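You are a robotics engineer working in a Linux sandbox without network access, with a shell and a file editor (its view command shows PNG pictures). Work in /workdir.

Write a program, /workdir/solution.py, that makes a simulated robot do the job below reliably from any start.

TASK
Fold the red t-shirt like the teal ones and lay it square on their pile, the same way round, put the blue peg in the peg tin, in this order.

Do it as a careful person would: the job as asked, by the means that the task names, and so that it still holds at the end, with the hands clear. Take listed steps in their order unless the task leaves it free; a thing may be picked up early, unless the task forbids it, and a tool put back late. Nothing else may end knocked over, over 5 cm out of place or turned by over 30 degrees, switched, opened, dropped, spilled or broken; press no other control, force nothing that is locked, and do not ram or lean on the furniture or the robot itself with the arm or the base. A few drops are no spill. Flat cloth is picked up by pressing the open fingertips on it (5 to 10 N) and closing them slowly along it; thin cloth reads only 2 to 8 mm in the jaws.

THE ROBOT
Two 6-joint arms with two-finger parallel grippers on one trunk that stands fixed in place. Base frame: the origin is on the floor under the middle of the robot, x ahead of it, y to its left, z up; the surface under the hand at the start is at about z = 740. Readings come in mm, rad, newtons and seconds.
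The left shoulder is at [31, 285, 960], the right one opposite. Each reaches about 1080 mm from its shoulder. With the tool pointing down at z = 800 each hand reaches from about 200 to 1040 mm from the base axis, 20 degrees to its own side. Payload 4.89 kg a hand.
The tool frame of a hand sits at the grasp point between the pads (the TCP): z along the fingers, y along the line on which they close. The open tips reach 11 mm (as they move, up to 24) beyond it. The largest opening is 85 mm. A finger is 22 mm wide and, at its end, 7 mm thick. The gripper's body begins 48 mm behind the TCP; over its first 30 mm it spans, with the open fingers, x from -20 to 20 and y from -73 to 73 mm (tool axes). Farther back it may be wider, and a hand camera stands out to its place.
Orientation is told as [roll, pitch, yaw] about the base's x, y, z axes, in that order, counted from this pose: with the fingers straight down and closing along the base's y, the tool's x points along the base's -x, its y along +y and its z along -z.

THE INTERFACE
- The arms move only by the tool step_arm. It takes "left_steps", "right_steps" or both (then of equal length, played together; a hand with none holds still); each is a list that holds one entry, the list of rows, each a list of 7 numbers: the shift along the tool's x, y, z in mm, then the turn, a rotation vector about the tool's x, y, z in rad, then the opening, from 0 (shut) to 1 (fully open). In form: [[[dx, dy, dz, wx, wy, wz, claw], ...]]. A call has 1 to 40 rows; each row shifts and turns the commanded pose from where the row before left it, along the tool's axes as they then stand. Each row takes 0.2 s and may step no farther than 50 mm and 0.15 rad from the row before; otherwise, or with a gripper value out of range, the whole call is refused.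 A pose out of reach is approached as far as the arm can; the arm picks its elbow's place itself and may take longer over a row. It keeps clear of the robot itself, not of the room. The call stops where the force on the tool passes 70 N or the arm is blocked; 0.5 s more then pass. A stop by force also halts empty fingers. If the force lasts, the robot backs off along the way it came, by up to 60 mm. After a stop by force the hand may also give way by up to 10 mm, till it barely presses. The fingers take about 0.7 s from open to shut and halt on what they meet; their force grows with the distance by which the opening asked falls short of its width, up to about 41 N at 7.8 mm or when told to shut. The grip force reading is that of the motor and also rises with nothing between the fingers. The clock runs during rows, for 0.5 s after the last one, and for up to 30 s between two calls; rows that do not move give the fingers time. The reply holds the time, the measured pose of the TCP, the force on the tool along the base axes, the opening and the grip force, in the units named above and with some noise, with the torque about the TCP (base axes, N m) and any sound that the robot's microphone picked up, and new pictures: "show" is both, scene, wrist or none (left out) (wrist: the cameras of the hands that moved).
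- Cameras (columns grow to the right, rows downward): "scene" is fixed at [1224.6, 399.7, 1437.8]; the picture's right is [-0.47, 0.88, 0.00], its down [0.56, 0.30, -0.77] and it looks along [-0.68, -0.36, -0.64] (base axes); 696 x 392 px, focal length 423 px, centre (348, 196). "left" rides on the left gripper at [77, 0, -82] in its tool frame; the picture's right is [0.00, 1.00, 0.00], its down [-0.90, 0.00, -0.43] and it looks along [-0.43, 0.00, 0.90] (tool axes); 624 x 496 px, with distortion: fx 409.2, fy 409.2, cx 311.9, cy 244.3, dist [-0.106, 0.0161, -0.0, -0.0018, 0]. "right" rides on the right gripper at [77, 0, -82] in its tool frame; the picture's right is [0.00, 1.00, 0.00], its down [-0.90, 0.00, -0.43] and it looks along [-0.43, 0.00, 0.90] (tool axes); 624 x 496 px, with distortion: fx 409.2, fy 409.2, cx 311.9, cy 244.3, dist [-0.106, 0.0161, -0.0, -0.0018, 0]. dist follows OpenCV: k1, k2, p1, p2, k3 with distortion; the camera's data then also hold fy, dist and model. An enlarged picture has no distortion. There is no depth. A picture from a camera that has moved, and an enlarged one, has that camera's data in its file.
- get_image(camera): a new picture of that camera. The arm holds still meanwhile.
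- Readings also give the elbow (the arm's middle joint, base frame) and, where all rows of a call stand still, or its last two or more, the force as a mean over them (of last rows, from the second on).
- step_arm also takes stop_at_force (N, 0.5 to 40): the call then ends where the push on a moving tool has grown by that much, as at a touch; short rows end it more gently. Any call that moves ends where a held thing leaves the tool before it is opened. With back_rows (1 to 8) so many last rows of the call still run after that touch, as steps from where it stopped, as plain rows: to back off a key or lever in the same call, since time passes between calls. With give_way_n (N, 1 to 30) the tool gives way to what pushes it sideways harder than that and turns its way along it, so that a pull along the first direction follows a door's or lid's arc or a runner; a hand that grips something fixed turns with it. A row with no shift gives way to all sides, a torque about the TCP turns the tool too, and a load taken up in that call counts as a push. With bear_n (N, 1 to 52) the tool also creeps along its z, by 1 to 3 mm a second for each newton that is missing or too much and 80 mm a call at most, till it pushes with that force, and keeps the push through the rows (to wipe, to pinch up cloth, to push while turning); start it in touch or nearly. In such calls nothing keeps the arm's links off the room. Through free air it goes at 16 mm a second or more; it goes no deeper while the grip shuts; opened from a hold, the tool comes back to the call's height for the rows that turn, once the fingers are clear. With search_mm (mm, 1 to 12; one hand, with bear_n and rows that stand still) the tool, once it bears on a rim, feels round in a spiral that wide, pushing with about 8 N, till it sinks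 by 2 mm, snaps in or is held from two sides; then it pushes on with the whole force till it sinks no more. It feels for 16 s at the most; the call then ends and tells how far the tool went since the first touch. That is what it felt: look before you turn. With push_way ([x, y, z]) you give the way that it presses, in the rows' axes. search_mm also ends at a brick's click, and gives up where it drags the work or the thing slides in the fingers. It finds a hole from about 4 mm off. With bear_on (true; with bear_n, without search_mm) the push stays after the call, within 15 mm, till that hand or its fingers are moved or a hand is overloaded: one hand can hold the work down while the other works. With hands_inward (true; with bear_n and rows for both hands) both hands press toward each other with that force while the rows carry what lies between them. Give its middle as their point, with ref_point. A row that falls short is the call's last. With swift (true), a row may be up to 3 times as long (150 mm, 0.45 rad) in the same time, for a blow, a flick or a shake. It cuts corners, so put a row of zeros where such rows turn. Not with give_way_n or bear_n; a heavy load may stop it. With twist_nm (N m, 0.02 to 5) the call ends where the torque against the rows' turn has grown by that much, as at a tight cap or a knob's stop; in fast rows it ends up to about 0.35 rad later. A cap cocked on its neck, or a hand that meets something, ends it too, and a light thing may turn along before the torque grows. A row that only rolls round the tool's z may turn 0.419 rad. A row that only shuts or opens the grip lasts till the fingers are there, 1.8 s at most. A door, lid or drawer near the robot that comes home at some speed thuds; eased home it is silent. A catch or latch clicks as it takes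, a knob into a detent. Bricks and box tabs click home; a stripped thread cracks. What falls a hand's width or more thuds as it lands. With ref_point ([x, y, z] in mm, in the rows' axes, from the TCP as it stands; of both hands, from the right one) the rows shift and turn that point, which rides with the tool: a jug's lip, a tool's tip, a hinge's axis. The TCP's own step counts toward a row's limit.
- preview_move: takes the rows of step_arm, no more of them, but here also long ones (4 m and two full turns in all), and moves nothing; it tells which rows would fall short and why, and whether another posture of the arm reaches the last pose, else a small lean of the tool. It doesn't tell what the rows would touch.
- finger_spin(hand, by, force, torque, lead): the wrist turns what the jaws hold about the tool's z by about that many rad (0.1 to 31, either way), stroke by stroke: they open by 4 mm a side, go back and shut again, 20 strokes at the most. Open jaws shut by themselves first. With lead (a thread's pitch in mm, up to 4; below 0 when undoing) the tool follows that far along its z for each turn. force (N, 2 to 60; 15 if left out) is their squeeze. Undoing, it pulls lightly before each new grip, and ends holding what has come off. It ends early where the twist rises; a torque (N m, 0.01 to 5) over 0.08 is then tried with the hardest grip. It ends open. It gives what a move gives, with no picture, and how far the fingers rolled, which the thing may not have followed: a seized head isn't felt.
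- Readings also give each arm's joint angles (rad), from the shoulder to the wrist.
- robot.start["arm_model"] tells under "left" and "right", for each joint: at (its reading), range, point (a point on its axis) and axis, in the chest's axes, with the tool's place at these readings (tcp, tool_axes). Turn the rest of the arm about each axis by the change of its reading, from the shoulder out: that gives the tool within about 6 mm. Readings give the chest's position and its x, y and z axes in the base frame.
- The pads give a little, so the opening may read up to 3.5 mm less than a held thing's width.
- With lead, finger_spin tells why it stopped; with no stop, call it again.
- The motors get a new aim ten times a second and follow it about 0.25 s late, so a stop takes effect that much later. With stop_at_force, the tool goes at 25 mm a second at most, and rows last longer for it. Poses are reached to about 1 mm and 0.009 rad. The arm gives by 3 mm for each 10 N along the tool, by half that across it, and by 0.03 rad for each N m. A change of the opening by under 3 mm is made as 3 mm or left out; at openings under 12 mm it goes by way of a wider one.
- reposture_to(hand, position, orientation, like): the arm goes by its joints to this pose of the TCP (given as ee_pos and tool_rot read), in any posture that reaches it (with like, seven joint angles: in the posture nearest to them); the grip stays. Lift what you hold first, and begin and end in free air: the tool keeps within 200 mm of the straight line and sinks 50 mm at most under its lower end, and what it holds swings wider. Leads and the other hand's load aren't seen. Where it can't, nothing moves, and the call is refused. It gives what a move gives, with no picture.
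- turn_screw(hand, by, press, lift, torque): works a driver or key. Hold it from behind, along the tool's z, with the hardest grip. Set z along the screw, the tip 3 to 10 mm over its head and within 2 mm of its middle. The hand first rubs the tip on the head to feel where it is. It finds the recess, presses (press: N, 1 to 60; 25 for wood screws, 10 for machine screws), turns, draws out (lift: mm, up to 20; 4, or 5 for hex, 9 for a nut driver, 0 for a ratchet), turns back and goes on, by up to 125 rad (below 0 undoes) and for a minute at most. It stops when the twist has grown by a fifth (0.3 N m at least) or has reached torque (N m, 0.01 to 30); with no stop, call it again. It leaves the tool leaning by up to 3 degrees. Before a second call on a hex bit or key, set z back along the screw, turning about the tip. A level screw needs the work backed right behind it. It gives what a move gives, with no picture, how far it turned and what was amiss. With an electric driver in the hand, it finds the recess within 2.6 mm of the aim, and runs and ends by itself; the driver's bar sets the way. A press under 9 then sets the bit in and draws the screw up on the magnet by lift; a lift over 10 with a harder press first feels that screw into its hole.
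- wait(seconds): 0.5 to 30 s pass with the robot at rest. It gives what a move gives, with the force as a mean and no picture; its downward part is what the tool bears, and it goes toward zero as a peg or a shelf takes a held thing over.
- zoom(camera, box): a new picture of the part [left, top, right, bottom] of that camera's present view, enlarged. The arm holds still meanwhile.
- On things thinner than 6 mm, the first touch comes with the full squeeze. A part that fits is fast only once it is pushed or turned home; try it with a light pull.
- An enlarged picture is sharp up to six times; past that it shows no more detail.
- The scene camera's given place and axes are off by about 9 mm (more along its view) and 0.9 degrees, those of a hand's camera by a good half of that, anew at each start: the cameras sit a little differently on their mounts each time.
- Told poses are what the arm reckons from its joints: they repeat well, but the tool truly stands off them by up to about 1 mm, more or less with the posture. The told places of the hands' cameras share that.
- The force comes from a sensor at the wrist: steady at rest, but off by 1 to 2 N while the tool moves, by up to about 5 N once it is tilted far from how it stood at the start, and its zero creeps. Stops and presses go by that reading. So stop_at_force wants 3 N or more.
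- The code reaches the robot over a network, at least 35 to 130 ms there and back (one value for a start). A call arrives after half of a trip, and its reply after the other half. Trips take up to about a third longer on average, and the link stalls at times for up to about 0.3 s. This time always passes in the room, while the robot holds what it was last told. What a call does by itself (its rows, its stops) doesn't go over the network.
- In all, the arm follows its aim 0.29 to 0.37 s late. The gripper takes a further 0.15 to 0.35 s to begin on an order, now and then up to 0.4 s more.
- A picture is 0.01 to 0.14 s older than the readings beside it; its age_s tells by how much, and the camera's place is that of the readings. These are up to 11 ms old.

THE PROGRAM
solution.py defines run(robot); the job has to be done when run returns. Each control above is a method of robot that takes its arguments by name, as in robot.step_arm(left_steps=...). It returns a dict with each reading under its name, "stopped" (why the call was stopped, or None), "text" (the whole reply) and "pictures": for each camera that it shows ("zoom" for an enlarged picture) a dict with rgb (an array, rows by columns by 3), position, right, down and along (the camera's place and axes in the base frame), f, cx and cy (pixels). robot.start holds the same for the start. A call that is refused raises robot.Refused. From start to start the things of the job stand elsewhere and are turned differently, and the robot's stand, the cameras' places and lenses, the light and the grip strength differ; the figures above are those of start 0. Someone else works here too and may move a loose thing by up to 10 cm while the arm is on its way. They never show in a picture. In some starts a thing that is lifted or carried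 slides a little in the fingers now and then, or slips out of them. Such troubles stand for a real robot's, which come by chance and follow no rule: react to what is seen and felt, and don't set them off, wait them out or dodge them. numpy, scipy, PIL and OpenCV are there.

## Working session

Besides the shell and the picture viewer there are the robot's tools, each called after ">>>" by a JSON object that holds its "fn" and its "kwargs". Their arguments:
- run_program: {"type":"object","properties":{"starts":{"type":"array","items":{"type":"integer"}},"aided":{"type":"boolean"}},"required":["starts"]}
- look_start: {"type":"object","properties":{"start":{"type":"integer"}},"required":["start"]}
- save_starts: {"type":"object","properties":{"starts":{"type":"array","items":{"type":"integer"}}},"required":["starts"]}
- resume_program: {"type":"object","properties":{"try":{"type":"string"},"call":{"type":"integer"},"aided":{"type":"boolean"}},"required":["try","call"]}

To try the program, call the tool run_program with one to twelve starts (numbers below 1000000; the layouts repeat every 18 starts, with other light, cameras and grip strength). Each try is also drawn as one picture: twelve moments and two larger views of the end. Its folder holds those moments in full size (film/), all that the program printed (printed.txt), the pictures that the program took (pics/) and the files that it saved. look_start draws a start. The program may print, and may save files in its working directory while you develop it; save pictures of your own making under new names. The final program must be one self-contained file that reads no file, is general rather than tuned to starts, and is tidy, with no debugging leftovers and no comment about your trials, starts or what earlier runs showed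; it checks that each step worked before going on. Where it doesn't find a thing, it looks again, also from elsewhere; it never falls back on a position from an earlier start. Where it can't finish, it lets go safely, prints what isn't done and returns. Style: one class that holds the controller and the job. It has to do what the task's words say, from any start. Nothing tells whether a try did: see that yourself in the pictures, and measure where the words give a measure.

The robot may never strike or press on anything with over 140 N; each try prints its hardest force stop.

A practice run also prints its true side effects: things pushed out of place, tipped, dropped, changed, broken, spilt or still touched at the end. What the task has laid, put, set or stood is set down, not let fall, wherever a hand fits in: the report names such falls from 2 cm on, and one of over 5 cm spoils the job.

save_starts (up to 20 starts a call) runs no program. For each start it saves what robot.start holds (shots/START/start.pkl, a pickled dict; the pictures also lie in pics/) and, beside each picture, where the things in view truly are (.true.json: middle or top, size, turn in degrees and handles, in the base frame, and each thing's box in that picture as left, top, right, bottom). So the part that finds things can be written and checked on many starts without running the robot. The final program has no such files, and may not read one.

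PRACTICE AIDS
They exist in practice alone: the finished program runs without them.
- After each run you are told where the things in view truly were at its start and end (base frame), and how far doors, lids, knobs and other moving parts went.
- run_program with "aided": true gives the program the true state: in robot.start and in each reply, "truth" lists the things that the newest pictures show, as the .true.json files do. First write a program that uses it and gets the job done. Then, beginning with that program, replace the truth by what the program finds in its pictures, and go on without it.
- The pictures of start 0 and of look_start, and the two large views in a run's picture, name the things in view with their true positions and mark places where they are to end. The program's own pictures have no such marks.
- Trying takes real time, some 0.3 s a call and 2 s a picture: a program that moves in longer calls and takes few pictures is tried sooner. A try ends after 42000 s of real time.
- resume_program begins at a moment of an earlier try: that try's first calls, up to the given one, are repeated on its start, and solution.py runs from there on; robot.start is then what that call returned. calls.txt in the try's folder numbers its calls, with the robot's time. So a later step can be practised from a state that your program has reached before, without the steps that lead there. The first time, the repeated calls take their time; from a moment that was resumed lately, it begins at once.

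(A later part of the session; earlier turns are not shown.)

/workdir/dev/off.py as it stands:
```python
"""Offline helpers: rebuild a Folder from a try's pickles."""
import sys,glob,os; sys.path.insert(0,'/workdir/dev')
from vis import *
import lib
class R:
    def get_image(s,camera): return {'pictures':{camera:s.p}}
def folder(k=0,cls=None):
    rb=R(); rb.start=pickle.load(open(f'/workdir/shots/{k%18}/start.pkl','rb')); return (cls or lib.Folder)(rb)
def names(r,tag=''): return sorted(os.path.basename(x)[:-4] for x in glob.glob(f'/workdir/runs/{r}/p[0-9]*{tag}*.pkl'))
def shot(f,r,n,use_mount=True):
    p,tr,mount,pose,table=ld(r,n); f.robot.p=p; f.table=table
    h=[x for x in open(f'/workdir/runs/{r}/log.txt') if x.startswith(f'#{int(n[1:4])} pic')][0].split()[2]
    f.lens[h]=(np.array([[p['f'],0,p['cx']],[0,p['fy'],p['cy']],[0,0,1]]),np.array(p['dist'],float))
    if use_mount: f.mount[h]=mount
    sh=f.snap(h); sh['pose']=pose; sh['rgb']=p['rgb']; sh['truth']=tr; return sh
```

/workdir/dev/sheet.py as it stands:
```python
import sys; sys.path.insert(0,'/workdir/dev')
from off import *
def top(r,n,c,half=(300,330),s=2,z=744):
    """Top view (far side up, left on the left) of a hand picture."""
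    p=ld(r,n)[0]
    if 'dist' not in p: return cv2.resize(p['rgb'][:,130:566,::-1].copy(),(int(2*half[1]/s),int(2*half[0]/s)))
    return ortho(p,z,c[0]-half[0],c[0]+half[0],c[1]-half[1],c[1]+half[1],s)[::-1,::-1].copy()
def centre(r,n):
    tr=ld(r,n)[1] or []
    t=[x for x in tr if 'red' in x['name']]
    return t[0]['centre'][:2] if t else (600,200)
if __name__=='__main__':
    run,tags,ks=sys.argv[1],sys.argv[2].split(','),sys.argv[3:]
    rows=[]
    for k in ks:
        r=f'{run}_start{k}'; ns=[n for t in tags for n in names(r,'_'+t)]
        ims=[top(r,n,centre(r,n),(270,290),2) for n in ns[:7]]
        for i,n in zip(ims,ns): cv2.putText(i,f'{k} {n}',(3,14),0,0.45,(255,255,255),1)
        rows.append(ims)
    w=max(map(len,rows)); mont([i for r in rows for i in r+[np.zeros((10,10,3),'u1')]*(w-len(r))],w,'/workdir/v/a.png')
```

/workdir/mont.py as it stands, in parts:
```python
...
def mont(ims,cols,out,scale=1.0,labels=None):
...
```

View /workdir/v/a.png

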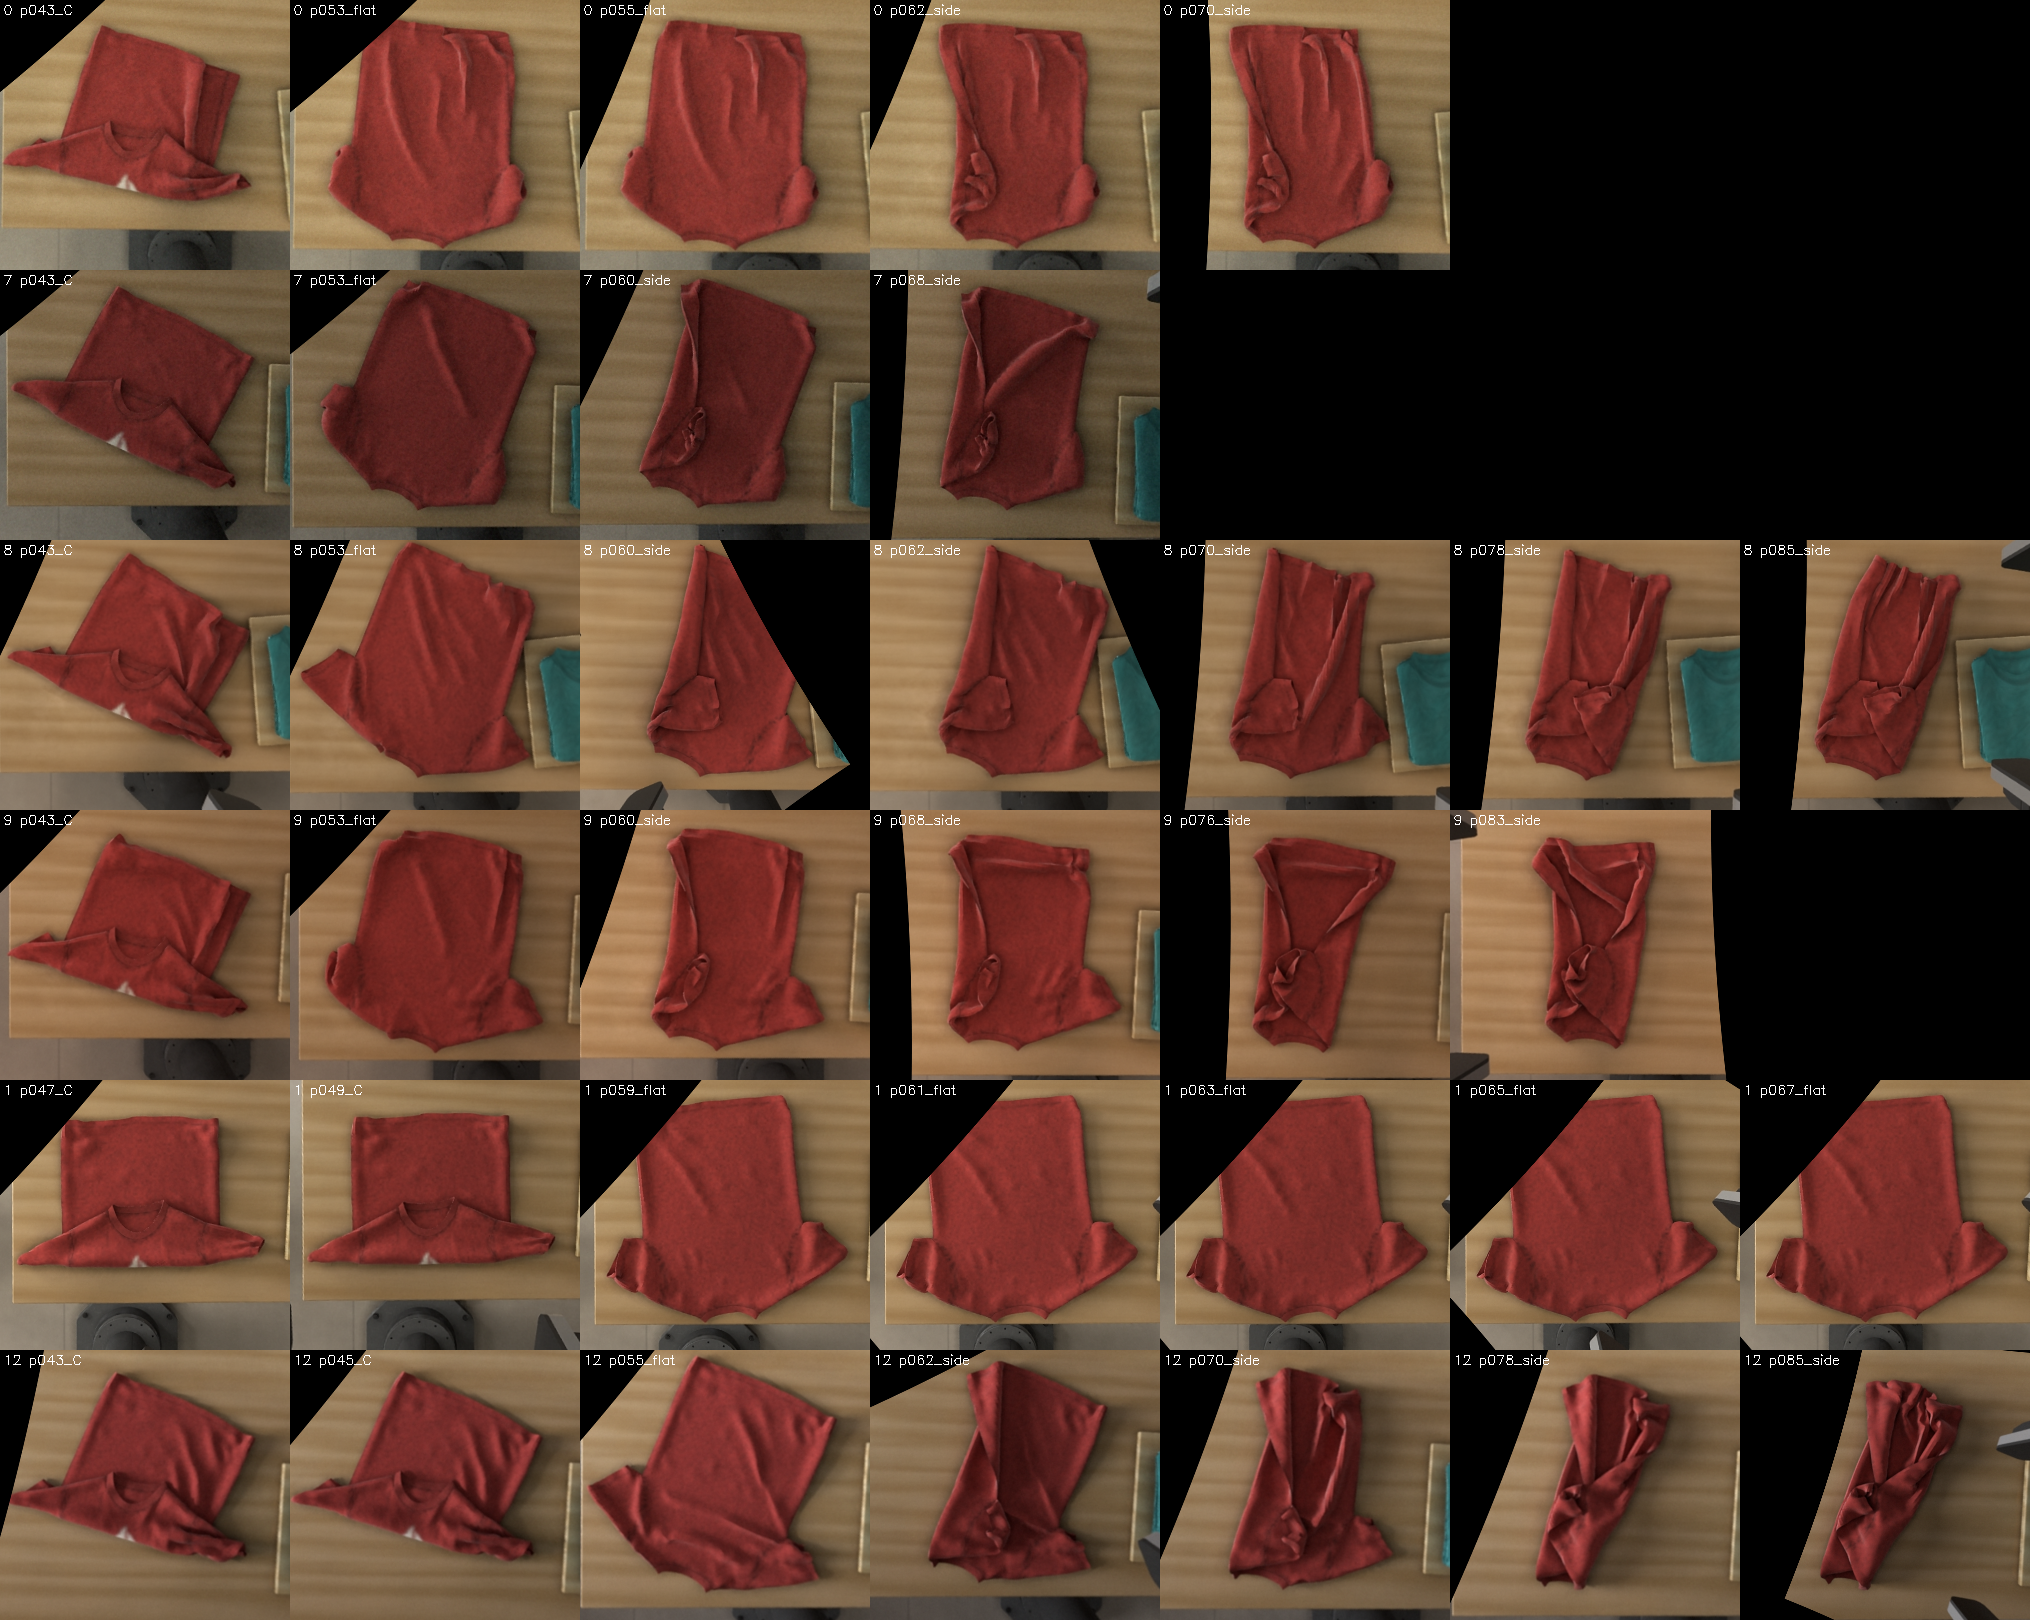

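```bash
cd /workdir; cat > /tmp/a.py <<'E'
import sys; sys.path.insert(0,'/workdir/dev')
from sheet import *
r='007_start1'; ns=names(r,'_side')+names(r,'_end')+names(r,'_done'); print(ns)
ims=[]
for n in ns:
    p=ld(r,n)[0]
    ims.append(top(r,n,centre(r,n),(250,230),1.25,744 if 'done' not in n else 800) if 'dist' in p else cv2.resize(p['rgb'][:,100:460,::-1].copy(),(368,400)))
mont(ims,5,'/workdir/v/a.png',labels=ns)
E
python3 /tmp/a.py; sed -n '/^#43/,/^#53/p' runs/007_start8/log.txt | cut -c1-170; sed -n '/RES flat/,$p' runs/007_start1/log.txt | grep -v pic | cut -c1-130
```

```text
['p086_side', 'p088_side', 'p096_side', 'p104_side', 'p111_side', 'p116_end', 'p118_end', 'p120_end', 'p123_done', 'p124_done']
#43 pic left C [[715, 194, 742], [560, -44, 751], [320, -11, 742], [518, 425, 746]] [493, 169, 746] 772
RES C [348. -51.] -0.168 154 1.6 94031
#44 t=67.0 real 1198 n=7 l [703, 191, 791] F [-0.7, 0.3, 1.0] w 44.8; r [554, -36, 792] F [0.5, -0.1, 0.1] w 43.6;
#45 t=68.3 real 1213 n=3 l [703, 190, 764] F [-0.5, 0.2, 4.1] w 44.8; r [555, -37, 771] F [-5.0, -4.8, 19.7] w 45.2;
#46 t=69.8 real 1252 n=1 l [681, 185, 766] F [-1.9, 0.7, 7.4] w 3.6; r [552, -15, 774] F [0.4, -2.0, 12.9] w 3.2;
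#47 t=70.9 real 1280 n=2 l [664, 197, 824] F [-0.1, -0.6, -0.3] w 3.6; r [534, -4, 825] F [0.0, 0.1, -0.4] w 3.2;
#48 pic scene hem [[665, 198, 800], [539, -4, 805], [320, -11, 742], [518, 425, 746]] [493, 169, 746] 816
#49 t=77.0 real 1439 n=26 l [760, 203, 770] F [-0.7, -0.3, 0.6] w 3.6; r [668, -17, 772] F [-0.8, 0.6, 2.2] w 3.2;
#50 pic scene hem [[760, 205, 747], [674, -15, 752], [339, -17, 741], [504, 427, 750]] [338, 239, 743] 763
#51 t=78.7 real 1475 n=5 l [761, 203, 852] F [-0.2, 0.3, -0.8] w 43.6; r [668, -17, 853] F [-0.4, -0.1, -0.8] w 43.6;
#52 t=80.7 real 1480 n=5 l [539, 136, 1293] F [-0.7, -0.1, 0.4] w 85.2; r [480, -428, 1062] F [0.1, -0.1, -0.4] w 43.6;
#53 pic left flat [[776, 216, 742], [674, -26, 749], [339, -17, 741], [504, 427, 750]] [338, 239, 743] 763
RES flat [-8.  9.] -0.02 443 159 1.0 147547
#80 t=112.2 real 1663 n=7 l [529, 169, 791] F [-0.8, -0.1, 0.2] w 44.0;
#81 t=113.4 real 1678 n=3 l [530, 168, 764] F [-1.9, 0.2, 6.0] w 44.4;
#82 t=115.4 real 1715 n=1 l [532, 146, 766] F [-1.5, -1.6, 9.6] w 6.4;
#83 t=118.0 real 1772 n=10 l [549, -64, 775] F [-1.0, 0.6, 2.4] w 3.6;
#84 t=120.3 real 1813 n=6 l [551, -89, 859] F [-0.3, -0.3, 0.2] w 29.6;
#85 t=122.5 real 1820 n=7 l [627, -16, 1296] F [-1.2, 0.3, -0.2] w 85.2;
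#87 t=124.3 real 1826 n=1 l [631, -71, 1226] F [-0.7, -0.2, 0.7] w 85.2;
#89 t=127.7 real 1837 n=9 l [480, 259, 1050] F [-0.1, 0.0, 1.1] w 85.2;
#90 t=130.8 real 1844 n=8 r [857, -168, 792] F [-0.3, -0.5, 1.2] w 44.4;
#91 t=132.1 real 1855 n=3 r [857, -168, 765] F [-0.9, 0.1, 4.8] w 44.8;
#92 t=133.8 real 1886 n=1 r [855, -145, 767] F [0.3, 1.8, 7.9] w 4.0;
#93 t=135.2 real 1914 n=4 r [851, -93, 776] F [-0.5, -0.6, 3.0] w 4.0;
#94 t=138.3 real 1962 n=6 r [850, -68, 859] F [0.6, 0.0, 0.8] w 30.0;
#95 t=142.9 real 1975 n=15 l [612, -52, 1293] F [-1.1, 0.4, 0.1] w 85.2; r [481, -667, 1065] F [0.1, 0.1, 0.5] w 30.0;
#97 t=145.5 real 1983 n=9 l [480, 300, 1050] F [-1.1, -0.8, 1.1] w 85.2;
#98 t=148.5 real 1990 n=7 r [590, -279, 793] F [0.5, 0.2, 0.8] w 44.0;
#99 t=149.7 real 2001 n=3 r [590, -279, 764] F [-1.1, -0.6, 5.7] w 44.4;
#100 t=151.2 real 2032 n=1 r [589, -257, 767] F [0.7, -1.0, 6.8] w 2.8;
#101 t=153.8 real 2088 n=10 r [571, -42, 780] F [0.3, -0.5, 1.2] w 2.8;
#102 t=156.1 real 2124 n=6 r [569, -17, 864] F [0.1, -0.4, 0.6] w 30.0;
#103 t=159.5 real 2131 n=13 l [634, -38, 1294] F [-0.7, -0.2, 0.2] w 85.2; r [479, -653, 1064] F [-0.2, 0.5, 1.4] w 30.0;
#105 t=162.5 real 2148 n=7 l [828, 62, 791] F [-0.9, 0.3, 0.7] w 44.4;
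#106 t=163.8 real 2169 n=3 l [829, 61, 766] F [-0.6, -1.0, 8.2] w 45.2;
#107 t=165.3 real 2209 n=1 l [839, 41, 769] F [0.0, 0.2, 9.6] w 4.4;
#108 t=166.7 real 2246 n=4 l [843, 34, 775] F [-0.3, 0.4, 0.2] w 4.4;
#109 t=169.2 real 2291 n=6 l [855, 11, 859] F [-0.6, 0.3, 0.3] w 30.4;
#110 t=171.5 real 2298 n=5 l [647, 14, 1086] F [-0.9, -0.2, 0.6] w 85.2;
RES strip 446 193
#112 t=174.6 real 2306 n=11 l [461, 13, 793] F [-0.1, -0.1, 1.0] w 44.4; r [461, -129, 795] F [0.2, -0.8, 0.7] w 44.0;
#113 t=175.8 real 2324 n=3 l [462, 13, 766] F [-1.0, 0.5, 5.0] w 44.4; r [462, -129, 767] F [0.0, -0.3, 4.3] w 44.0;
#114 t=177.2 real 2363 n=1 l [483, 13, 768] F [-1.2, -0.5, 7.5] w 1.2; r [484, -129, 768] F [-0.3, 0.2, 5.2] w 2.0;
#115 t=181.3 real 2457 n=17 l [835, 25, 1244] F [0.1, 0.6, -0.6] w 1.2; r [839, -124, 1244] F [-0.9, -0.2, -0.8] w 2.0;
#117 t=189.3 real 2603 n=34 l [726, -378, 1213] F [-1.8, -0.7, -0.7] w 1.2; r [735, -537, 1219] F [-0.1, -0.5, 1.0] w 2.0;
#119 t=196.6 real 2737 n=32 l [692, -383, 837] F [-1.2, -0.4, 0.9] w 1.2; r [693, -536, 835] F [-0.5, 0.0, 1.4] w 2.0;
#121 t=198.5 real 2776 n=6 l [705, -383, 928] F [-1.0, 0.4, 0.0] w 36.4; r [706, -536, 918] F [0.2, 0.3, 0.4] w 36.0;
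#122 t=200.7 real 2790 n=7 l [479, 259, 1062] F [-0.6, -0.1, 0.7] w 36.4; r [635, -407, 1314] F [0.3, 0.3, -0.2] w 85.2;
RES done [ -87. -131.] [136. 148.] [110.  93.]
```

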